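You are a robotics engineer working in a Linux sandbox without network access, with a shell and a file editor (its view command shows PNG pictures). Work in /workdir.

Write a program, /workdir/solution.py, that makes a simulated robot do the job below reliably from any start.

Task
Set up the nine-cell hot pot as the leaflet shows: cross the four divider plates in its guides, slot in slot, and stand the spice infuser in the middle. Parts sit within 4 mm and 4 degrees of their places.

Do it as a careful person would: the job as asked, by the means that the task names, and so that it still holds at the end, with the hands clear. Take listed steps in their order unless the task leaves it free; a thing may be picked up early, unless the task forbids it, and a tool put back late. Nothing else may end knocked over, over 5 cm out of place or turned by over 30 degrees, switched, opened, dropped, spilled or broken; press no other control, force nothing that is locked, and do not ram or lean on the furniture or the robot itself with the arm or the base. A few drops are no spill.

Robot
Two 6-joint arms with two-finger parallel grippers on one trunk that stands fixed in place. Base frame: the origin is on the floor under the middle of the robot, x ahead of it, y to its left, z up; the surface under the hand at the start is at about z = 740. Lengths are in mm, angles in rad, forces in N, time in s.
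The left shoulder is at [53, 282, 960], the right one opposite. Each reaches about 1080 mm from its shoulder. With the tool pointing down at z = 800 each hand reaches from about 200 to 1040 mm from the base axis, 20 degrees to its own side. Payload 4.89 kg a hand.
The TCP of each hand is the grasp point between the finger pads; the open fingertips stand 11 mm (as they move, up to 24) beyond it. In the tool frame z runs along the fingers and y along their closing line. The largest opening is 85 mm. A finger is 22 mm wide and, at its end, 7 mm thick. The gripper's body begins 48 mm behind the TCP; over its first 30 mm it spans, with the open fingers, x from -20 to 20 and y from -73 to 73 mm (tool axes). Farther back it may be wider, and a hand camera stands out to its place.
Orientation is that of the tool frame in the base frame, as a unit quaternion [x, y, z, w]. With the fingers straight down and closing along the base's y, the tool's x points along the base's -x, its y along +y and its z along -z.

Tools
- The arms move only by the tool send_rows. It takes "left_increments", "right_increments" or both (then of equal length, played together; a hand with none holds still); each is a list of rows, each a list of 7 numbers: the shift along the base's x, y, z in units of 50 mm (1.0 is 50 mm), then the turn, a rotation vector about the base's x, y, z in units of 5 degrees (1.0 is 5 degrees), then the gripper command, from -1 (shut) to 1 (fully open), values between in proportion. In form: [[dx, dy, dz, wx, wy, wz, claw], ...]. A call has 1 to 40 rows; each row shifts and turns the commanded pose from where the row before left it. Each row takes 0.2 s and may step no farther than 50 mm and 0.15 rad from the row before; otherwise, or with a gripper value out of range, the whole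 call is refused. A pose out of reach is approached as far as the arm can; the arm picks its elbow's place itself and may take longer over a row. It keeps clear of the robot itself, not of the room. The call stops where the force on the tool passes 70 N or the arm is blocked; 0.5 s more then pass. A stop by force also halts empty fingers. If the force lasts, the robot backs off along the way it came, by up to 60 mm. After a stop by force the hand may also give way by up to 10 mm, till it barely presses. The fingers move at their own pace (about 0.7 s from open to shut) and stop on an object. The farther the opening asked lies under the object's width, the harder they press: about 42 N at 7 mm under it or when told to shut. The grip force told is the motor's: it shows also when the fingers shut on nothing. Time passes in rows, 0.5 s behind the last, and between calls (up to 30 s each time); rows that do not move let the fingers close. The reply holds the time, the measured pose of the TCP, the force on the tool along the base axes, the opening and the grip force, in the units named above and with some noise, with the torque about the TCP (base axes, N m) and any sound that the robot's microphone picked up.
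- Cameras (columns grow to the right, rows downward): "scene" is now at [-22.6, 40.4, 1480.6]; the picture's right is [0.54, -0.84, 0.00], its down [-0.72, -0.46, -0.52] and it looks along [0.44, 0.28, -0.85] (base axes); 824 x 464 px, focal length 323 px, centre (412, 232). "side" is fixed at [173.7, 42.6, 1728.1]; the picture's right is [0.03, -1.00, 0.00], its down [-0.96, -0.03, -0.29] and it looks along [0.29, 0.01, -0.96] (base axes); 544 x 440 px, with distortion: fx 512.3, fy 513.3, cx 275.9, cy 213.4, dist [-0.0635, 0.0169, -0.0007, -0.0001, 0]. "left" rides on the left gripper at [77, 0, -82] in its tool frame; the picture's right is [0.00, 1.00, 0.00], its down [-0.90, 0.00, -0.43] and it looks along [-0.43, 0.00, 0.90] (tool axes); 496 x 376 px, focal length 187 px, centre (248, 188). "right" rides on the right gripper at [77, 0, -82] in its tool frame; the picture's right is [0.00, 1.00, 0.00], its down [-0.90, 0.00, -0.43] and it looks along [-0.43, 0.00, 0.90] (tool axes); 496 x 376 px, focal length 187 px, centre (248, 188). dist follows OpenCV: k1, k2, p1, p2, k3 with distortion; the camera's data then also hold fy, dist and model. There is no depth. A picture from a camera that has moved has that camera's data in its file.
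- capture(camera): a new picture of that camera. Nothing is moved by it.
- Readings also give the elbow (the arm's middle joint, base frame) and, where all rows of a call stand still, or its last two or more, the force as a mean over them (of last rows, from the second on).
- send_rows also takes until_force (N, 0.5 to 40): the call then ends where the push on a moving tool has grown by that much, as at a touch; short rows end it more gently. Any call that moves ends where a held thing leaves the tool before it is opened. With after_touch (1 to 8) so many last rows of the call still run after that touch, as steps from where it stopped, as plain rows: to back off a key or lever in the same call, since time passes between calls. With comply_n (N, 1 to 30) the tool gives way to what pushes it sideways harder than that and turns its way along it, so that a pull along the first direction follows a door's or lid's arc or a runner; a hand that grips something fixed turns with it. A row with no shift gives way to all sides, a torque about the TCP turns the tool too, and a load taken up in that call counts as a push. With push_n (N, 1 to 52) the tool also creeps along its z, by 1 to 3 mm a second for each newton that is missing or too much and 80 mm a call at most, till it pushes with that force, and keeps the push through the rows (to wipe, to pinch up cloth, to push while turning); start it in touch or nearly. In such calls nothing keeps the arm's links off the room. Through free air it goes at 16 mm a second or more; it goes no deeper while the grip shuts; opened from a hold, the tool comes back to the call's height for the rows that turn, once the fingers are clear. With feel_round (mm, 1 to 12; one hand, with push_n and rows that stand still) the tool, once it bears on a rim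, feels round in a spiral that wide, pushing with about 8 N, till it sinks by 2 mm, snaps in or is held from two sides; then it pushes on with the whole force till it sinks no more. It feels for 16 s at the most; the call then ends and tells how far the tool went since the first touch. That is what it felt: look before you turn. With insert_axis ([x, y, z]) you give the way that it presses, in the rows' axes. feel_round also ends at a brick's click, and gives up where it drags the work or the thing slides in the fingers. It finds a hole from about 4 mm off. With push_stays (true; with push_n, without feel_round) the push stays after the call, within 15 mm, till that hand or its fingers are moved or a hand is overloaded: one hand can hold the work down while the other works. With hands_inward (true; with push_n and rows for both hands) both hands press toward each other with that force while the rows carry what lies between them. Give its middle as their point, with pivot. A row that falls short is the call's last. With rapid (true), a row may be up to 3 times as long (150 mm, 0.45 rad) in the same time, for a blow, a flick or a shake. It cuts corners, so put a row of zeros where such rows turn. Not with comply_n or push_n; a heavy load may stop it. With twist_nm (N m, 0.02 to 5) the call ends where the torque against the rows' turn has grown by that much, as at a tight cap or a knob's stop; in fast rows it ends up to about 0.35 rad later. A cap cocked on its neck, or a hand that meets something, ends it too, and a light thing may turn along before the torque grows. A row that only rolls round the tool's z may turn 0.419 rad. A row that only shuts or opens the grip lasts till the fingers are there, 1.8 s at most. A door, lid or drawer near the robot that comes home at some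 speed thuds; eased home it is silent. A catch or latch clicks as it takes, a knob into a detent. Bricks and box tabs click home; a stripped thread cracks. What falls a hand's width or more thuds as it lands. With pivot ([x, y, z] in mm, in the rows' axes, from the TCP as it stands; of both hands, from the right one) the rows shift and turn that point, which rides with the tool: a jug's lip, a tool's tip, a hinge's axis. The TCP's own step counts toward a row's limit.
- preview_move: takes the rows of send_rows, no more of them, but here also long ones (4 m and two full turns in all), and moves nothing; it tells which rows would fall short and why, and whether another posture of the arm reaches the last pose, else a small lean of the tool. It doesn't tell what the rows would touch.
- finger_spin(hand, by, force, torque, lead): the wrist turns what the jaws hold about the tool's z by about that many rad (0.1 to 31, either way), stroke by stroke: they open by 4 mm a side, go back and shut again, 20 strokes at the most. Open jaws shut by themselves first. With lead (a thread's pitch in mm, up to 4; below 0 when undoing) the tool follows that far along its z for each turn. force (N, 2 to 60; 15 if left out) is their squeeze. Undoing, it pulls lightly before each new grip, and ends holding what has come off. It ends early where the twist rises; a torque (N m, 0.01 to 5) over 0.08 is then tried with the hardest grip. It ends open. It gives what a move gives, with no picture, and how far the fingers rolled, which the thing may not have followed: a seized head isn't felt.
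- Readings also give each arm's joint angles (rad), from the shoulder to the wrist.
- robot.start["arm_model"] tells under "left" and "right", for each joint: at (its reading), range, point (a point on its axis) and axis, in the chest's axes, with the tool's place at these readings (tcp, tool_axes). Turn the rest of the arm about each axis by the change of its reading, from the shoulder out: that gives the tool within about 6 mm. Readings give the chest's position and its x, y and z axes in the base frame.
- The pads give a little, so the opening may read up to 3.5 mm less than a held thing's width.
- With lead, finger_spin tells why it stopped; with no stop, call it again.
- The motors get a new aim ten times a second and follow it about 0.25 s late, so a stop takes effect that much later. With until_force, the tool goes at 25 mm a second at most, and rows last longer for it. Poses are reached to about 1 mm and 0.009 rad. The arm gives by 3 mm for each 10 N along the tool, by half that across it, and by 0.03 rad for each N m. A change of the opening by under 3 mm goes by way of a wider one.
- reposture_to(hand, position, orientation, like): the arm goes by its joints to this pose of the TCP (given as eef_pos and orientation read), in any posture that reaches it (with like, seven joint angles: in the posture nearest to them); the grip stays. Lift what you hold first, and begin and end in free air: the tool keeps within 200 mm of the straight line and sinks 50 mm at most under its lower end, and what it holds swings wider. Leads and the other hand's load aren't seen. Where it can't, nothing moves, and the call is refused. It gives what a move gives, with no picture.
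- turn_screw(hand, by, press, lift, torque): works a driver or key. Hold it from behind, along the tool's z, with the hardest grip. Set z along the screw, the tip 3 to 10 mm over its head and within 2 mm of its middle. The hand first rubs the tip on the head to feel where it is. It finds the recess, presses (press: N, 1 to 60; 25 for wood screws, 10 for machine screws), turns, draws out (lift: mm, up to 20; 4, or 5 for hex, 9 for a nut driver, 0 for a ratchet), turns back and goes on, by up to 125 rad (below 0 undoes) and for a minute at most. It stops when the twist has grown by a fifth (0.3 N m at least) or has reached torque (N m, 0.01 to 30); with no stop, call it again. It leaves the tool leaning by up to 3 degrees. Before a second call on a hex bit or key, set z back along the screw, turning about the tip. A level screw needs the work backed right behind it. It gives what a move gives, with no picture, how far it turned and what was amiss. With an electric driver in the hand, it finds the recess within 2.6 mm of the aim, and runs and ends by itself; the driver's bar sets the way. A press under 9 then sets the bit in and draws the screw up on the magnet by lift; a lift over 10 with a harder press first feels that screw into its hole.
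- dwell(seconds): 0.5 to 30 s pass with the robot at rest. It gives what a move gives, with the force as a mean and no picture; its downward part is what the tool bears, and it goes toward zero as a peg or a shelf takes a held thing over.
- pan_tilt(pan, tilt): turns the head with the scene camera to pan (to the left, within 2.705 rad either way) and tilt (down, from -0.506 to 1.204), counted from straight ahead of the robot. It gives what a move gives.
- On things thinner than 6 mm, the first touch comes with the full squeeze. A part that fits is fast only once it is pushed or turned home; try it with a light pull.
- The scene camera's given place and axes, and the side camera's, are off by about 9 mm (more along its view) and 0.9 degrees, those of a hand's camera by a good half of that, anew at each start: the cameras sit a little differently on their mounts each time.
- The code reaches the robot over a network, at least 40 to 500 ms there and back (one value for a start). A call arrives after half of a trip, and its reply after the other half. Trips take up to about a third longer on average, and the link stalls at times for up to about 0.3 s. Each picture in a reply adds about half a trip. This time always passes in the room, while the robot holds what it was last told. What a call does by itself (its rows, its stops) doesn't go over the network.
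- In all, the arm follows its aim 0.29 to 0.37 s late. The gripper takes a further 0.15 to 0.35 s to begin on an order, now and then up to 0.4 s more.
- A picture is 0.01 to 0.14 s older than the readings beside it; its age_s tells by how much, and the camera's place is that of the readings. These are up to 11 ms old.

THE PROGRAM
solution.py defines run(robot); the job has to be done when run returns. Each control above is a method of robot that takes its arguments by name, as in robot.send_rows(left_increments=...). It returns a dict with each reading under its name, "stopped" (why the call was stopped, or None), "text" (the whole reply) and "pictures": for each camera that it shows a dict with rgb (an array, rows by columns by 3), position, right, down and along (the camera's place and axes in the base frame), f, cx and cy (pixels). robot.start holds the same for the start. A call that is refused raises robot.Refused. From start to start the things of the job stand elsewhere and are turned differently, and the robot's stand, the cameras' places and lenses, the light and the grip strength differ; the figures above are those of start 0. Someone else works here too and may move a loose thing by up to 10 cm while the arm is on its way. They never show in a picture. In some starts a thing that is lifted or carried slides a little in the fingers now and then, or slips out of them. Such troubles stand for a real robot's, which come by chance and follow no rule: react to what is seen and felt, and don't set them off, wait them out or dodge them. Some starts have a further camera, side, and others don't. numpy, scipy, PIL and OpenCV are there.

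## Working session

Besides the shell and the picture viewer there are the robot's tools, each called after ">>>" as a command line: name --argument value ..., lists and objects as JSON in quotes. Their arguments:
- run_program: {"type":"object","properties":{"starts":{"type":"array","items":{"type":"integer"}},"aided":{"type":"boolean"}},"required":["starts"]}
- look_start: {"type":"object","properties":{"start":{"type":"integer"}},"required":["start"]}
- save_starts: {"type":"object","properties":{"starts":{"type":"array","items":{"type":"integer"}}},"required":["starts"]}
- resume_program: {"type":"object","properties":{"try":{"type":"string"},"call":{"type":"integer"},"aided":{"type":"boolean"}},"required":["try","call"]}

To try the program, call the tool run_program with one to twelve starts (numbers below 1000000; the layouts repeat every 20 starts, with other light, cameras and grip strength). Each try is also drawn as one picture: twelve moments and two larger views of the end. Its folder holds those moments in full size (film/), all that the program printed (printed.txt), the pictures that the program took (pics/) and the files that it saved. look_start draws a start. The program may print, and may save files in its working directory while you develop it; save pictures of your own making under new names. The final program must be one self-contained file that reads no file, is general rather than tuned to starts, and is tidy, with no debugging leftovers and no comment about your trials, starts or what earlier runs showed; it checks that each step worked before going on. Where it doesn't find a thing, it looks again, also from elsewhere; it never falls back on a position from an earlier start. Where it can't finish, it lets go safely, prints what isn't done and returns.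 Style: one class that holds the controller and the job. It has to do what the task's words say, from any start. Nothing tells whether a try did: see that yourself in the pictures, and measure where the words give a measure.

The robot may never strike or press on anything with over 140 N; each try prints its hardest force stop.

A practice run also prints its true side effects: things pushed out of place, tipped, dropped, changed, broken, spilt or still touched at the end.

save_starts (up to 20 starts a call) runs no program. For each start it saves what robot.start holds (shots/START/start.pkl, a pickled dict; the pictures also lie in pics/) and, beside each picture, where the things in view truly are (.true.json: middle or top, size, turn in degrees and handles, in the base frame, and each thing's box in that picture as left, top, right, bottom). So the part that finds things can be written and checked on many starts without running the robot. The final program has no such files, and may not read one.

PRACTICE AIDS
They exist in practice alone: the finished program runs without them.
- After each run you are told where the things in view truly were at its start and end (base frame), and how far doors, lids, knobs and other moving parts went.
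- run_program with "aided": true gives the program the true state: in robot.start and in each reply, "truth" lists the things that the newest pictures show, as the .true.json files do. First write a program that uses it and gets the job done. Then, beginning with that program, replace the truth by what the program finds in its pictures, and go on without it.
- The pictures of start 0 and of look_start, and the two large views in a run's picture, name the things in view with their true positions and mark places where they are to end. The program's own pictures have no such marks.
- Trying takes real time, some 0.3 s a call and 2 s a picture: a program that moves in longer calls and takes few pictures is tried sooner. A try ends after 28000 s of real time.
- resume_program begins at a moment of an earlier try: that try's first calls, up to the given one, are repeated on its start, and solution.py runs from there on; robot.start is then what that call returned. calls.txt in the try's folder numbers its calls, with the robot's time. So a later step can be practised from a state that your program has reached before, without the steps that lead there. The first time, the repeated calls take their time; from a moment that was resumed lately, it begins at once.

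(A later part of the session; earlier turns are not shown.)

```bash
cd /workdir && ls && ls src runs && cat build.py && sed -n 1,330p src/core.py
```

```text
aided_v1.py
build.py
dev.py
dv.py
ev.py
geo.py
lib_explore.py
mont.py
pics
runs
shots
solution.py
src
start0
t1.py
t10.py
t11.py
t12.py
t13.py
t14.py
t15.py
t16.py
t17.py
t18.py
t19.py
t2.py
t20.py
t21.py
t22.py
t23.py
t24.py
t25.py
t26.py
t27.py
t3.py
t4.py
t5.py
t6.py
t7.py
t8.py
t9.py
tmp
tr.py
runs:
002_start2
003_start0
004_start0
005_start0
006_start0
007_start1
007_start10
007_start11
007_start12
007_start2
007_start3
007_start4
007_start5
007_start6
007_start7
007_start8
007_start9
008_start13
008_start14
008_start15
008_start16
009_start1
009_start10
009_start12
009_start16
009_start17
009_start18
009_start19
009_start20
009_start21
009_start22
009_start5
009_start9
010_start12
011_start12
012_start23
012_start24
012_start25
012_start26
012_start27
012_start28
012_start29
012_start30
012_start31
012_start32
012_start33
012_start34
013_start0
013_start1
013_start10
013_start11
013_start2
013_start3
013_start4
013_start5
013_start6
013_start7
013_start8
013_start9
014_start7

src:
core.py
core_v1.txt
debug.py
drops.py
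reach.py
vis.py
import sys
core=open('src/core.py').read()
if len(sys.argv)>1 and sys.argv[1]=='final': open('solution.py','w').write(core)
else:
    extra=''.join(open(f'src/{n}.py').read() for n in sys.argv[1:])
    import re
    skip='__init__ pose gap wrench send move settle grip rise park watch look project support climb edge_hits place_of check_hold holds rows is_clear withdraw attempt let_go put_back straight_edges tipped_poses note middle work scene_view'.split()
    names=[n for n in re.findall(r'\n    def (\w+)\(self',core) if n not in skip]
    open('solution.py','w').write(core+'\nTRACED=%r\n'%names+open('src/debug.py').read()+extra)
"""Set up the nine-cell hot pot: four crossed divider plates, then the spice infuser in the middle.

Poses are 4 x 4 matrices in the base frame, in mm; angles are in degrees. Things are found by
laying edge models of them over the pictures. One hand works while the other one's camera watches.
"""
from itertools import combinations
from types import SimpleNamespace

import cv2
import numpy as np
from scipy.spatial.transform import Rotation

TABLE = 740.0
RIM, FLOOR, FLANGE = 90.4, 4.0, 135.0
PLATE_X, PLATE_Z = 118.5, 40.0
INFUSER_R, INFUSER_Z = 33.0, 52.0
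FINGERTIP = 24.0
DOWN = np.diag([-1.0, 1.0, -1.0, 1.0])
PINCH = np.array([[-1.0, 0, 0, 0], [0, 1, 0, 0], [0, 0, -1, PLATE_Z - 12], [0, 0, 0, 1]])
OTHER = {"left": "right", "right": "left"}
PLATES = ["plate 1", "plate 2", "plate 3", "plate 4"]

# Finger openings: on the way in, asked for while holding, and the range that shows the part is there.
PLATE_GRIP = SimpleNamespace(open=22, shut=0, least=1, most=4)
LIGHT_KNOB_GRIP = SimpleNamespace(open=44, shut=17.2, least=19.5, most=25)
FIRM_KNOB_GRIP = SimpleNamespace(open=44, shut=13, least=18, most=25)
BODY_GRIP = SimpleNamespace(open=85, shut=55, least=60, most=69)


def frame(position=(0, 0, 0), yaw=0.0, pitch=0.0, roll=0.0):
    pose = np.eye(4)
    pose[:3, :3] = Rotation.from_euler("ZYX", [yaw, pitch, roll], degrees=True).as_matrix()
    pose[:3, 3] = position
    return pose


def tool(position, yaw=0.0, lean=0.0):
    """A hand pose with the fingers down, or leaning towards yaw; the camera is on the side away from yaw."""
    return frame(position, yaw, -lean) @ DOWN


def sight(target, yaw, lean, distance):
    """The hand pose whose camera has the target in the middle of its free view."""
    return tool(target, yaw, lean) @ frame((.09 * distance - 77, 0, 82 - distance))


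def raised(pose, height):
    return frame((0, 0, height)) @ pose


def nudge(steps):
    """Poses from rows of shift and rotation vector."""
    steps = np.asarray(steps, float)
    poses = np.tile(np.eye(4), steps.shape[:-1] + (1, 1))
    turns = Rotation.from_rotvec(steps[..., 3:].reshape(-1, 3), degrees=True).as_matrix()
    poses[..., :3, :3] = turns.reshape(steps.shape[:-1] + (3, 3))
    poses[..., :3, 3] = steps[..., :3]
    return poses


def offset(origin, pose):
    """Shift and rotation vector of a pose in the axes of another."""
    local = np.linalg.inv(origin) @ pose
    return np.r_[local[:3, 3], Rotation.from_matrix(local[:3, :3]).as_rotvec(degrees=True)]


def yaw_of(pose):
    """The turn about the vertical, counted within the range that the wrists have."""
    return 25 + wrap(np.degrees(np.arctan2(-pose[0, 1], pose[1, 1])) - 25, 360)


def tilt_of(pose):
    return np.degrees(np.arccos(min(abs(pose[2, 2]), 1)))


def wrap(angle, period):
    return (angle + period / 2) % period - period / 2


def path(start, goal, pace, turn=7.5, ease=False):
    """Steps of shift and rotation vector along the straight way, each within pace and turn."""
    spin = yaw_of(goal) - yaw_of(start)
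    tilt = Rotation.from_matrix(frame(yaw=-spin)[:3, :3] @ goal[:3, :3] @ start[:3, :3].T).as_rotvec()
    shift = goal[:3, 3] - start[:3, 3]
    count = int(max(np.linalg.norm(shift) / pace, (abs(spin) + np.degrees(np.linalg.norm(tilt))) / turn))
    share = np.linspace(0, 1, count + 2)
    if ease and count > 1:
        share = np.cumsum(np.r_[0, .3, .7, np.ones(count), .7, .3]) / (count + 2)
    turns = Rotation.from_euler("z", share[:, None] * spin, degrees=True) * Rotation.from_rotvec(np.outer(share, tilt))
    return np.c_[np.outer(np.diff(share), shift), (turns[1:] * turns[:-1].inv()).as_rotvec(degrees=True)]


def hand_shape(opening):
    """Points that fill the space of gripper, wrist and camera, in the tool frame."""
    finger, tip = opening / 2, FINGERTIP - 12 * (opening / 85) ** 2
    z = np.arange(tip, -250, -6)[:, None]
    half_x = np.interp(-z, (40, 48, 80, 110), (11, 22, 40, 50))
    half_y = np.interp(-z, (-tip, 0, 25, 48, 80, 110), (finger + 8, finger + 10, finger + 28, 70, 73, 50))
    x, y = np.mgrid[-1:1:7j, -1:1:9j].reshape(2, -1)
    camera = np.mgrid[40:101:10, -24:25:12, -110:-59:10].reshape(3, -1)
    return np.hstack([np.reshape(np.broadcast_arrays(x * half_x, y * half_y, z), (3, -1)), camera]).T


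def line(start, end, count):
    """Edge points are rows of position and tangent."""
    start, end = np.array(start, float), np.array(end, float)
    points = start + np.outer((np.arange(count) + .5) / count, end - start)
    return np.hstack([points, np.tile((end - start) / np.linalg.norm(end - start), (count, 1))])


def arc(centre, radius, count, sweep=360.0):
    angle = np.radians((np.arange(count) + .5) / count * sweep)
    cos, sin, zero = np.cos(angle), np.sin(angle), np.zeros(count)
    return np.hstack([centre + radius * np.c_[cos, sin, zero], np.sign(sweep) * np.c_[-sin, cos, zero]])


def moved(edges, pose):
    return np.hstack([edges[:, :3] @ pose[:3, :3].T + pose[:3, 3], edges[:, 3:] @ pose[:3, :3].T])


def pot_model(count):
    """A model maps camera positions in its own axes to edge points and their weights. The pot's is its flange."""
    parts = []
    for half, radius, z in ((121.56, 21.75, RIM - .1), (FLANGE, 35.05, RIM + .5)):
        flat = half - radius
        side = np.vstack([line((half, -flat, z), (half, flat, z), count), arc((flat, flat, z), radius, count // 4, 90)])
        parts += [moved(side, frame(yaw=90 * k)) for k in range(4)]
    edges = np.vstack(parts)
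    outward = np.cross(edges[:, 3:], [0, 0, 1])

    def model(eye):
        slant = np.abs(eye @ outward.T - (edges[:, :3] * outward).sum(1)) / np.maximum(eye[:, 2:] - RIM, 1)
        return edges, np.clip(3.5 - 3.5 * slant, .15, 1)
    return model


def plate_model(slots, count, holes):
    """A 2 mm plate in the x-z plane with its slots opening towards z (slots = 1) or away from it (-1).

    Its holes are "rings" of edge points or "spots", which are points without a tangent."""
    x, z = PLATE_X, PLATE_Z
    corners = [(x, 6 - z), (x, z - 6), (x - 6, z), (45, z), (41.6, z - 6), (41.6, 0), (38.4, 0), (38.4, z - 6), (35, z)]
    corners += [(-a, b) for a, b in corners[::-1]] + [(6 - x, -z), (x - 6, -z)]
    parts = []
    for start, end in zip(corners, corners[1:] + corners[:1]):
        run, rise = np.abs(np.subtract(end, start))
        points = round(np.hypot(run * .6, rise) * count / (2 * z))
        parts += [line((*start, 0), (*end, 0), points)] if points else []
    outline = sum(map(len, parts))
    for along in (0, 16, -16, 64, -64, 80, -80, 96, -96):
        for up in np.array([-21, 0, 21]) - .8 * slots:
            parts.append(arc((along, up, 0), 2.3, 6, -360) if holes == "rings" else [[along, up, 0, 0, 0, 0]])
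    edges = moved(np.vstack(parts), frame(roll=90)).astype(np.float32)
    outward = np.cross(edges[:, 3:], [0, -1, 0]).astype(np.float32) * [1, 1, slots]
    edges *= [1, 1, slots] * 2
    rims = (np.arange(len(edges)) < outline) & (np.abs(np.abs(edges[:, 0]) - 40) > 2)
    faces = 1 - 2 * (np.arange(len(edges)) % 2)
    strength = np.where(np.arange(len(edges)) < outline, 1, .3)

    def model(eye):
        hidden = eye @ outward.T < (edges[:, :3] * outward).sum(1)
        face = np.minimum(1, 1.8 * np.abs(eye[:, 1:2]) / np.linalg.norm(eye, axis=1, keepdims=True))
        shown = np.repeat(edges[None], len(eye), 0)
        shown[..., 1] = np.where(hidden, 1, faces) * np.sign(eye[:, 1:2]) * edges[:, 3:].any(1)
        return shown, strength * np.where(rims & ~hidden, 1, face)
    return model


def lines_model(lines, count, face_on=False):
    """Straight edges; with face_on they count only in views that show the x-z plane well."""
    edges = np.vstack([line(start, end, count) for start, end in lines])

    def model(eye):
        face = np.abs(eye[:, 1:2]) / np.linalg.norm(eye, axis=1, keepdims=True)
        return edges, np.ones(len(edges)) * (np.clip(4 * face - .8, 0, 1) if face_on else 1)
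    return model


def infuser_model(count):
    """Rings (radius, z, the end from which all of it shows) and the outlines of body and knob, about z."""
    rings = ((32.1, 18.4, 1, count), (10.7, 50, 1, count // 2), (10.5, 31.8, 0, count // 2), (32.2, -47, -1, count))
    circles = np.vstack([arc((0, 0, z), radius, points) for radius, z, _, points in rings]).astype(np.float32)
    ends = np.concatenate([np.full(points, end) for _, _, end, points in rings])
    walls = [(32.5, z) for z in np.linspace(-42, 10, count // 4)] + [(10.8, z) for z in np.linspace(36, 47, count // 8)]
    radius, height = np.array(walls * 2).T
    side = np.repeat([-1, 1], len(walls))

    def model(eye):
        reach = np.hypot(eye[:, :1], eye[:, 1:2]) + 1e-6
        angle = np.arctan2(eye[:, 1:2], eye[:, :1]) + side * np.arccos(np.minimum(radius / reach, 1))
        outline = np.zeros((len(eye), len(side), 6), np.float32)
        outline[..., 0], outline[..., 1] = radius * np.cos(angle), radius * np.sin(angle)
        outline[..., 2], outline[..., 5] = height, 1
        sideways = np.minimum(1, 1.5 * np.maximum(reach - radius, 0) / (np.abs(eye[:, 2:]) + 1))
        facing = eye[:, :2] @ circles[:, :2].T > (circles[:, :2] ** 2).sum(1)
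        whole = (eye[:, 2:] - circles[:, 2]) * ends > 0
        edges = np.concatenate([np.broadcast_to(circles, (len(eye),) + circles.shape), outline], 1)
        return edges, np.hstack([np.where(whole, 1, .5 * facing), sideways])
    return model


def grid(low, high, step, turns=(np.eye(4),)):
    """Poses at every grid point between two corners, each with every one of the turns."""
    places = np.stack(np.meshgrid(*[np.arange(a, b + .01, step) for a, b in zip(low, high)]), -1).reshape(-1, 3)
    poses = np.repeat(np.array(turns, np.float32), len(places), 0)
    poses[:, :3, 3] += np.tile(places, (len(turns), 1))
    return poses


def peaks(poses, scores, count, apart):
    """The best poses that differ from each other."""
    order = np.argsort(-scores)[:20000]
    kept = []
    while len(order) and len(kept) < count:
        kept.append(order[0])
        gaps = np.abs((poses[order, :3] - poses[order[0], :3]) * [100, 30, 30, 1]).max((1, 2))
        order = order[gaps > apart]
    return poses[kept].astype(float)


POT, ROUGH_POT = pot_model(16), pot_model(4)
PLATE = {slots: plate_model(slots, 12, "spots") for slots in (1, -1)}
FINE_PLATE = {slots: plate_model(slots, 16, "rings") for slots in (1, -1)}
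ROUGH_PLATE = plate_model(1, 4, "spots")
SLOTS = {slots: lines_model([((x, 0, 3 * slots), (x, 0, 37 * slots)) for x in (-41.6, -38.4, 38.4, 41.6)], 8, True)
         for slots in (1, -1)}
TOP_EDGE = lines_model([((x - 30, y, PLATE_Z), (x + 30, y, PLATE_Z)) for x in (-78, 0, 78) for y in (-1, 1)], 6)
STRAIGHT_EDGE = lines_model([((-50, 0, 0), (50, 0, 0))], 12)
INFUSER, ROUGH_INFUSER = infuser_model(32), infuser_model(16)


class HotPot:
    """The controller and the job. A step that fails its check raises RuntimeError."""

    def __init__(self, robot):
        self.robot = robot
        self.state = dict(robot.start)
        self.opening = {hand: self.gap(hand) for hand in OTHER}
        self.mount = {camera: np.zeros(6) for camera in ("left", "right", "scene")}
        self.random = np.random.default_rng(0)
        self.pot = self.rack = self.stand = None
        self.surveyed = False
        self.held = {}
        self.fed, self.pressed = set(), set()
        self.missing = PLATES + ["the infuser"]

    # ---------------------------------------------------------------- arms

    def pose(self, hand):
        pose = frame(self.state[hand + "_eef_pos"])
        pose[:3, :3] = Rotation.from_quat(self.state[hand + "_orientation"]).as_matrix()
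        return pose

    def gap(self, hand):
        return self.state[hand + "_finger_gap"]

    def wrench(self, hand):
        return np.r_[self.state[hand + "_ft_force"], self.state[hand + "_wrist_torque"]]

    def rows(self, hand, steps):
        claw = float(np.clip(self.opening[hand] / 42.5 - 1, -1, 1))
        return {hand + "_increments": [(step / ([50] * 3 + [5] * 3)).tolist() + [claw] for step in steps]}

    def send(self, hand, steps, **options):
        for first in range(0, len(steps), 40):
            self.state.update(self.robot.send_rows(**self.rows(hand, steps[first:first + 40]), **options))
            if self.state["stopped"]:
                return False
        return True

    def move(self, hand, goal, pace=45.0, rest=2):
        """Go straight to the goal at no more than pace mm a row."""
        if not self.send(hand, np.vstack([path(self.pose(hand), goal, pace, ease=True), np.zeros((rest, 6))])):
            raise RuntimeError(f"the {hand} arm stopped: {self.state['stopped']}")

    def touches(self, hand, goal, pace, force):
        """Feel the way to the goal. True if a touch of that force ended the move."""
        return not self.send(hand, path(self.pose(hand), goal, pace), until_force=force)

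    def settle(self, hand, goal, within=.7):
        for _ in range(4):
            miss = np.abs(offset(goal, self.pose(hand)))
            if miss[:3].max() < within and miss[3:].max() < .4:
                return
            self.move(hand, goal, rest=1)
        if miss.max() > 3:
            raise RuntimeError(f"the {hand} hand did not arrive")

    def reaches(self, hand, *goals):
        poses = (self.pose(hand),) + goals
        steps = np.vstack([path(start, goal, 200, 45) for start, goal in zip(poses, goals)])
        return "every row is in reach" in self.robot.preview_move(**self.rows(hand, steps))["text"]

    def is_clear(self, pose, opening):
        """Whether a hand at this pose keeps off the table and the pot's wall."""
        local = np.linalg.inv(self.pot) @ pose
        points = hand_shape(opening) @ local[:3, :3].T + local[:3, 3]
        wall = (np.abs(np.abs(points[:, :2]).max(1) - FLANGE + 8) < 14) & (points[:, 2] < RIM + 4)
        return points[:, 2].min() > 3 and not wall.any()

    def grip(self, hand, opening):
        self.opening[hand] = opening
        self.send(hand, np.zeros((1, 6)))
        self.send(hand, np.zeros((2, 6)))

    def rise(self, hand, height, pace=30.0):
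        pose = self.pose(hand)
        if pose[2, 3] < height - 2:
            self.move(hand, raised(pose, height - pose[2, 3]), pace, rest=0)

    def withdraw(self, hand):
        """Back out along the fingers and up."""
        if self.pose(hand)[2, 3] < 890:
            self.move(hand, self.pose(hand) @ frame((0, 0, -45)), 15, rest=0)
        self.rise(hand, 960)

    def park(self, hand):
        side = 1 if hand == "left" else -1
        self.rise(hand, 1060)
        self.opening[hand] = 10
        self.move(hand, tool((520, 90 + 440 * side, 1100), -30 - 30 * side), rest=0)

    def watch(self, hand):
        """Take the post from which the hand's camera sees the other hand at work over the pot."""
        centre = self.pot[:3, 3]
        post = tool(centre + (112, 112, 305), -135, 42) if hand == "left" else tool(centre + (0, -190, 270), 90, 40)
        if np.abs(offset(post, self.pose(hand))).max() > 8:
            self.opening[hand] = 10
            self.rise(hand, 1000)
            self.move(hand, post)
```

```bash
cd /workdir && sed -n 330,660p src/core.py
```

```text
            self.move(hand, post)

    # ---------------------------------------------------------------- holding

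    def take(self, hand, thing, grasp, grip, slack):
        """Run in along the fingers and shut them; a touch within slack of the grasp is near enough.

        Returns the thing's pose in the hand."""
        self.move(hand, grasp @ frame((0, 0, -42)))
        if self.touches(hand, grasp, 5, 6):
            short = -offset(grasp, self.pose(hand))[2]
            if short > slack:
                raise RuntimeError("the fingers met something on their way in")
            grasp = grasp @ frame((0, 0, -short - 2))
        self.settle(hand, grasp)
        hold = np.linalg.inv(grasp) @ thing
        self.held[hand] = SimpleNamespace(source=grasp, grip=grip)
        self.grip(hand, grip.shut)
        self.check_hold(hand)
        return hold

    def holds(self, hand):
        return hand in self.held and self.held[hand].grip.least < self.gap(hand) < self.held[hand].grip.most

    def check_hold(self, hand):
        if not self.holds(hand):
            raise RuntimeError(f"the {hand} hand does not hold the part")

    def put_back(self, hand):
        """Lower what the hand still holds to where it was taken."""
        self.send(hand, np.zeros((2, 6)))
        if self.holds(hand):
            source = self.held[hand].source
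            if np.linalg.norm((source - self.pose(hand))[:2, 3]) > 10:
                self.rise(hand, self.pot[2, 3] + RIM + 126, 10)
                self.move(hand, raised(source, self.pose(hand)[2, 3] - source[2, 3]), 25)
            self.touches(hand, raised(source, -3), 4, 5)

    def let_go(self, hand):
        if hand in self.held:
            self.grip(hand, self.held.pop(hand).grip.open)
        self.withdraw(hand)

    # ---------------------------------------------------------------- pictures

    def look(self, camera):
        """A new picture, with maps of edge direction (as doubled angles) at three degrees of blur."""
        picture = self.robot.capture(camera=camera)["pictures"][camera]
        pose = frame(picture["position"])
        pose[:3, :3] = Rotation.from_matrix(np.array([picture[k] for k in ("right", "down", "along")]).T).as_matrix()
        image = cv2.GaussianBlur(picture["rgb"].astype(np.float32), (0, 0), .7)
        rows, cols = np.indices(image.shape[:2])
        clear = (rows > 2) & (cols > 2) & (rows < image.shape[0] - 3) & (cols < image.shape[1] - 3)
        if camera in OTHER:
            across, down = np.abs(cols - picture["cx"]) / picture["f"], (rows - picture["cy"]) / picture["f"]
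            gap = self.gap(camera)
            finger = (down > .08) & (across < .19 + .0062 * gap)
            link = down > .31 + .7 * np.maximum(0, across - .4 - .006 * gap)
            clear &= ~(finger | link) | ((across < .004 * gap - .02) & (down < .5))
        gx, gy = cv2.Scharr(image, -1, 1, 0, scale=1 / 32), cv2.Scharr(image, -1, 0, 1, scale=1 / 32)
        field = np.dstack([(gx * gx - gy * gy).mean(2), (2 * gx * gy).mean(2)])
        slope = np.sqrt(np.linalg.norm(field, axis=2)) + 1e-6
        noise = np.percentile(slope[clear], 30)
        field *= (clear / slope / (cv2.GaussianBlur(slope, (0, 0), 2.0) + 2 * noise + .3))[..., None]
        grey = cv2.GaussianBlur(image.mean(2), (0, 0), .9)
        xx, yy, xy = (cv2.Sobel(grey, -1, *order, scale=.25) for order in ((2, 0), (0, 2), (1, 1)))
        spots = np.sqrt(np.maximum(xx * yy - xy * xy - .05 * (xx + yy) ** 2, 0))
        spots = spots / (spots + 3 * cv2.GaussianBlur(spots, (0, 0), 5) + noise + .1)
        field = np.dstack([field, 2.5 * clear * (spots - cv2.GaussianBlur(spots, (0, 0), 3.5))]).astype(np.float32)
        fields = [field] + [cv2.GaussianBlur(field, (0, 0), blur) * np.float32(gain)
                            for blur, gain in ((1.3, (1.35, 1.35, 2.2)), (3.0, (2.3, 2.3, 5)))]
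        return SimpleNamespace(camera=camera, pose=pose, focal=picture["f"], image=image, clear=clear, noise=noise,
                               centre=np.float32([picture["cx"], picture["cy"]]) - .5,
                               fields=[np.dstack([f, clear]) for f in fields])

    def project(self, view, model, poses, mount=None):
        """Pixels, directions in the picture and weights of a model's edge points at each of the poses."""
        eye = view.pose @ nudge(self.mount[view.camera] if mount is None else mount)
        seen = (np.linalg.inv(eye) @ poses).astype(np.float32)
        turn, shift = seen[:, :3, :3], seen[:, :3, 3:]
        edges, weight = model(-(turn * shift).sum(1))
        edges = np.swapaxes(edges, -1, -2).astype(np.float32)
        x, y, z = np.moveaxis(turn @ edges[..., :3, :] + shift, 1, 0)
        tx, ty, tz = np.moveaxis(turn @ edges[..., 3:, :], 1, 0)
        z = np.maximum(z, 1)
        x, y = x / z, y / z
        du, dv = tx - x * tz, ty - y * tz
        weight = weight * (z > 20) * np.where((du == 0) & (dv == 0), 1, np.minimum(1, 1.5 * np.hypot(du, dv)))
        return x * view.focal + view.centre[0], y * view.focal + view.centre[1], du, dv, weight

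    def support(self, views, model, poses, blur=0):
        """How well the pictures' edges follow the model at each pose: about 0 for chance, 1 for a full match."""
        spot = ~model(np.ones((1, 3)))[0][..., 3:].reshape(-1, 3).any(1)
        parts = np.float32([~spot, spot][:1 + spot.any()]).T
        scores = []
        for first in range(0, len(poses), 1000):
            total = seen = 0
            for view in views:
                u, v, du, dv, weight = self.project(view, model, poses[first:first + 1000])
                found = cv2.remap(view.fields[blur], u, v, cv2.INTER_LINEAR)
                match = (found[..., 0] * (dv * dv - du * du) - found[..., 1] * 2 * du * dv) / (du * du + dv * dv + 1e-3)
                total = total + (weight * np.clip(match + spot * found[..., 2], -.5, 1.2)) @ parts
                seen = seen + (weight * (.25 + .75 * found[..., 3]) + .02) @ parts
            share = total / (seen + 2)
            scores.append((share.mean(1) + share.min(1)) / 2)
        return np.concatenate(scores)

    def climb(self, views, model, poses, spread, blurs=(1, 1, 0, 0), tries=60):
        """Random local search from each pose, with the spread in the model's axes. Poses and scores, best first."""
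        spread = np.array(spread, float)
        for blur in blurs:
            steps = self.random.normal(size=(len(poses), tries, 6)) * spread
            steps[:, 0] = 0
            trials = poses[:, None] @ nudge(steps)
            scores = self.support(views, model, trials.reshape(-1, 4, 4), blur).reshape(len(poses), tries)
            poses = trials[np.arange(len(poses)), scores.argmax(1)]
            spread = spread * .65
        order = np.argsort(-scores.max(1))
        return poses[order], scores.max(1)[order]

    def search(self, views, model, poses, spread, blur=1, keep=10, rough=None):
        """Score many poses and climb from the best of them."""
        best = peaks(poses, self.support(views, rough or model, poses, blur), keep, 2.5 * max(spread[:3]))
        return self.climb(views, model, best, spread, (blur, 1, 0, 0))

    def edge_hits(self, view, model, pose, window):
        """For each model point the edge next to it: pixel, normal, trust, and the point's weight."""
        u, v, du, dv, weight = (np.ravel(a) for a in self.project(view, model, pose[None]))
        normal = np.c_[-dv, du] / (np.hypot(du, dv)[:, None] + 1e-6)
        along = np.arange(-window - .5, window + .51, .25)
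        profile = 0
        for side in (-.8, 0, .8):
            us = u[:, None] + along * normal[:, :1] + side * normal[:, 1:]
            vs = v[:, None] + along * normal[:, 1:] - side * normal[:, :1]
            profile = profile + cv2.remap(view.image, us.astype(np.float32), vs.astype(np.float32), cv2.INTER_CUBIC) / 3
        slope = np.sqrt(((profile[:, 4:] - profile[:, :-4]) ** 2).mean(2))
        along = along[2:-2]
        crest = np.zeros_like(slope)
        crest[:, 1:-1] = slope[:, 1:-1] * ((slope[:, 1:-1] >= slope[:, 2:]) & (slope[:, 1:-1] >= slope[:, :-2]))
        best = np.clip((crest * np.exp(-(along / window) ** 2)).argmax(1), 1, len(along) - 2)
        a, b, c = (slope[np.arange(len(best)), best + k] for k in (-1, 0, 1))
        shift = along[best] + .25 * np.clip(.5 * (a - c) / np.minimum(a - 2 * b + c, -1e-6), -1, 1)
        rows = np.clip(np.round(v), 0, view.clear.shape[0] - 1).astype(int)
        cols = np.clip(np.round(u), 0, view.clear.shape[1] - 1).astype(int)
        weight = weight * view.clear[rows, cols]
        trust = weight * (crest.max(1) > 0) * b ** 2 / (b ** 2 + (5 * view.noise + 1) ** 2)
        return np.c_[u, v] + shift[:, None] * normal, normal, trust, weight

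    def refine(self, views, model, pose, spread, windows=(2.5, 1.5, 1.5), mount_spread=None, first_hits=None):
        """Fit the pose, and on request the camera's mount, to the edges next to the model's.

        Returns the pose and the share of the model's visible points that then lie on an edge."""
        camera = views[0].camera
        scale = np.r_[spread, np.zeros(6) if mount_spread is None else mount_spread].astype(float)
        free = np.flatnonzero(scale)
        state, start, start_mount = np.zeros(12), pose, self.mount[camera].copy()

        def misses(values):
            mount = None if mount_spread is None else start_mount + values[6:]
            pixels = [np.vstack(self.project(view, model, (start @ nudge(values[:6]))[None], mount)[:2]).T for view in views]
            return np.concatenate([((at - hit[0]) * hit[1]).sum(1) for at, hit in zip(pixels, hits)])

        for window in windows:
            hits = first_hits if first_hits and window > 3 else [self.edge_hits(view, model, pose, window) for view in views]
            trust, miss = np.concatenate([hit[2] for hit in hits]), misses(state)
            slopes = np.array([(misses(state + .05 * np.eye(12)[k]) - miss) / .05 for k in free]).T
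            step = np.zeros(len(free))
            for _ in range(6):
                weight = trust / (1 + ((miss + slopes @ step) / (.25 * window)) ** 2) / (.6 * window) ** 2
                step = -np.linalg.solve(slopes.T @ (slopes * weight[:, None]) + np.diag(scale[free] ** -2),
                                        slopes.T @ (weight * miss) + state[free] / scale[free] ** 2)
            state[free] += step
            pose = start @ nudge(state[:6])
            self.mount[camera] = start_mount + state[6:]
        return pose, (trust * (np.abs(misses(state)) < .7)).sum() / (sum(hit[3].sum() for hit in hits) + 10)

    def straight_edges(self, views, centre, reach):
        """Poses with their x along the edges that pairs of views may have in common."""
        sights = []
        for view in views:
            finder = cv2.createLineSegmentDetector(cv2.LSD_REFINE_STD, 1.0, .6, 1.0)
            ends = finder.detect(view.image.mean(2).astype(np.uint8))[0].reshape(-1, 2, 2)
            cols, rows = ends.mean(1).astype(int).T
            ends = ends[(np.linalg.norm(ends[:, 0] - ends[:, 1], axis=1) > 18) & view.clear[rows, cols]]
            eye = view.pose @ nudge(self.mount[view.camera])
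            rays = np.dstack([(ends - view.centre) / view.focal, np.ones(ends.shape[:2])]) @ eye[:3, :3].T
            sights.append((eye[:3, 3], rays))
        ends = []
        for (eye, rays), (other_eye, other_rays) in combinations(sights, 2):
            planes = np.cross(other_rays[:, 0], other_rays[:, 1])
            depths = planes @ (other_eye - eye) / (rays @ planes.T + 1e-12)
            ends.append(np.swapaxes(eye + depths[..., None] * rays[:, :, None], 1, 2).reshape(-1, 2, 3))
        ends = np.vstack(ends)
        ends = ends[(np.abs(ends - centre) < reach).all((1, 2))]
        edges = []
        for start, end in ends:
            x, y, z = (end - start) * np.sign(end[0] - start[0])
            if 35 < np.hypot(x, y) < 250 and abs(z) < np.hypot(x, y):
                edges.append(frame((start + end) / 2, *np.degrees([np.arctan2(y, x), -np.arctan2(z, np.hypot(x, y))])))
        return np.array(edges + [frame(centre)])

    # ---------------------------------------------------------------- the pot

    def scene_view(self, pan=.2, tilt=1.0):
        self.state.update(self.robot.pan_tilt(pan=pan, tilt=tilt))
        return self.look("scene")

    def spot_pot(self):
        """Find the pot roughly with the head camera."""
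        poses = grid((200, -450, TABLE), (800, 600, TABLE), 8, [frame(yaw=yaw) for yaw in range(-45, 45, 5)])
        for pan, tilt in ((.2, 1.0), (.6, .9), (-.3, .9), (.1, .7)):
            view = self.scene_view(pan, tilt)
            found, scores = self.search([view], POT, poses, (4, 4, 3, 0, 0, 2), 2, 16, ROUGH_POT)
            if scores[0] > .6:
                self.pot = frame((*found[0][:2, 3], TABLE), wrap(yaw_of(found[0]), 90))
                return view
        raise RuntimeError("the pot was not found")

    def calibrate(self, views, pot_spread, mount_spread):
        """Fit the pot in each view by itself, then one pot and one camera mount to all those edges."""
        self.mount[views[0].camera] = np.zeros(6)
        poses = self.pot @ grid((-36, -36, -8), (36, 36, 8), 4, [frame(yaw=yaw) for yaw in (-2, 0, 2)])
        hits = []
        for view in views:
            pose = self.search([view], POT, poses, (2, 2, 2, .5, .5, .7))[0][0]
            hits.append(self.edge_hits(view, POT, self.refine([view], POT, pose, (10, 10, 10, 1, 1, 2))[0], 1.5))
        return self.refine(views, POT, self.pot, pot_spread, (12, 6, 4, 2, 1.5, 1.5), mount_spread, hits)

    def calibrate_hand(self, hand):
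        self.opening[hand] = 10
        views = []
        for yaw, lean, distance in ((90, 15, 350), (90, 0, 200), (0, 0, 200), (-90, 0, 200), (-90, 15, 350)):
            self.move(hand, sight(self.pot[:3, 3] + (0, 0, RIM), yaw, lean, distance))
            views.append(self.look(hand))
        pot, share = self.calibrate(views, (20, 20, .7, 0, 0, 5), (6, 6, 6, .6, .6, .6))
        if share < .68:
            raise RuntimeError(f"the {hand} camera's views of the pot do not agree")
        self.pot = pot

    def survey(self):
        """Find the pot and learn how each camera sits on its mount."""
        self.park("left")
        self.park("right")
        scene = self.spot_pot()
        self.calibrate_hand("right")
        self.calibrate([scene], np.zeros(6), (8, 8, 8, .8, .8, .8))
        self.park("right")
        self.calibrate_hand("left")
        self.surveyed = True

    def track_pot(self, views):
        """Measure the pot anew. True if it is still about where it was."""
        pot, share = self.refine(views, POT, self.pot, (3, 3, 0, 0, 0, 1))
        if share < .6:
            poses = self.pot @ grid((-130, -130, 0), (130, 130, 0), 6, [frame(yaw=yaw) for yaw in range(-45, 45, 4)])
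            pot = self.search(views, POT, poses, (3, 3, 0, 0, 0, 1.5), 2, 16, ROUGH_POT)[0][0]
            pot, share = self.refine(views, POT, pot, (3, 3, 0, 0, 0, 1))
            if share < .5:
                raise RuntimeError("the pot is not in view")
        change = offset(self.pot, pot)
        self.pot = pot
        return np.abs(change).max() < 5

    # ---------------------------------------------------------------- the plates

    def place_of(self, index):
        """Where a plate belongs: the first two run front to back with their slots up, the others across them."""
        return self.pot @ frame(yaw=90 * (index // 2)) @ frame((0, 40 - 80 * (index % 2), FLOOR + PLATE_Z))

    def overview(self, hand):
        """Look into the pot from above with this hand and from the side with the other one."""
        for _ in range(3):
            self.watch(OTHER[hand])
            self.rise(hand, 940)
            yaw = 90 * (yaw_of(self.pose(hand)) > 45)
            self.move(hand, sight(self.pot[:3, 3] + (0, 0, RIM), yaw, 0, 240))
            views = [self.look(hand), self.look(OTHER[hand])]
            if self.track_pot(views[:1]):
                return views
        raise RuntimeError("the pot does not stay put")

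    def edge_is_at(self, views, place, spread):
        """Whether the pictures show the upper edge of a plate at this place."""
        plate = self.refine(views, TOP_EDGE, place, spread, (2.5, 1.5))[0]
        return self.support(views, TOP_EDGE, plate[None])[0] > .5 and abs(offset(place, plate)[2]) < 3.5

    def press_home(self, index):
        """Press on a plate's upper edge with shut fingers. True if it is then felt at its proper height."""
        edge = self.place_of(index) @ frame((0, 0, PLATE_Z + FINGERTIP), 90 if index < 2 else -90) @ DOWN
        self.watch("left")
        self.opening["right"] = 0
        self.move("right", raised(edge, 90))
        felt = self.touches("right", raised(edge, -8), 3, 12) and abs(offset(edge, self.pose("right"))[2]) < 3
        self.withdraw("right")
        return felt

    def is_seated(self, views, index):
        """Go by the pictures; where they leave doubt about a plate that was fed in, go by touch."""
        if self.edge_is_at(views, self.place_of(index), (0, 1, 3, 0, 1, .3)):
            return True
        if index in self.fed:
            self.fed.remove(index)
            if self.press_home(index):
                self.pressed.add(index)
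        return index in self.pressed

    def loose_plates(self, views, centre, slots):
        """The plates outside the guides that have their slots up (1) or down (-1), the clearest first."""
        edges = self.straight_edges(views, np.r_[centre[:2], self.pot[2, 3] + 75], (280, 280, 85))
        edges = peaks(edges, self.support(views, STRAIGHT_EDGE, edges), 80, 6)
        around = [frame((x, 0, 0), roll=roll) @ frame((0, 0, -PLATE_Z)) for x in range(-96, 97, 6) for roll in range(0, 360, 6)]
        poses = (edges[:, None] @ np.array(around)).reshape(-1, 4, 4)
        poses = peaks(poses, self.support(views, ROUGH_PLATE, poses, 1), 150, 7)
        poses = np.array([pose @ frame(roll=180 * (pose[2, 2] < 0)) for pose in poses])
        poses = self.climb(views, ROUGH_PLATE, poses, (2.5, 1.5, 1, 1.5, .7, .7), (1, 0), 30)[0]
        poses, scores = self.climb(views, PLATE[slots], poses[:60], (2.5, 1.5, 1.5, 1.5, .5, .5), (1, 0, 0, 0), 50)
        plates = []
        for pose in peaks(poses, scores, 12, 6):
            plate, share = self.refine(views, FINE_PLATE[slots], pose, (2, 2, 1.5, 2, 1, 1))
            score, right_way, wrong_way = (self.support(views, model, plate[None])[0]
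                                           for model in (PLATE[slots], SLOTS[slots], SLOTS[-slots]))
            seated = any(np.linalg.norm(offset(self.place_of(index), plate)[:3]) < 6 for index in range(4))
            if score > .45 and share > .45 and right_way > wrong_way + .12 and not seated:
                self.note("plate", plate, score, share, right_way, wrong_way)
                plates.append((score, plate))
        return [plate for _, plate in sorted(plates, key=lambda found: -found[0])]

    def find_plate(self, slots):
        """Look at the holder from ever more sides, then into the pot, for a plate whose upper edge can be pinched."""
        beside = self.pot @ frame((0, -240, 52))
        for spot in (beside if self.rack is None else self.rack, raised(self.pot, 52)):
```

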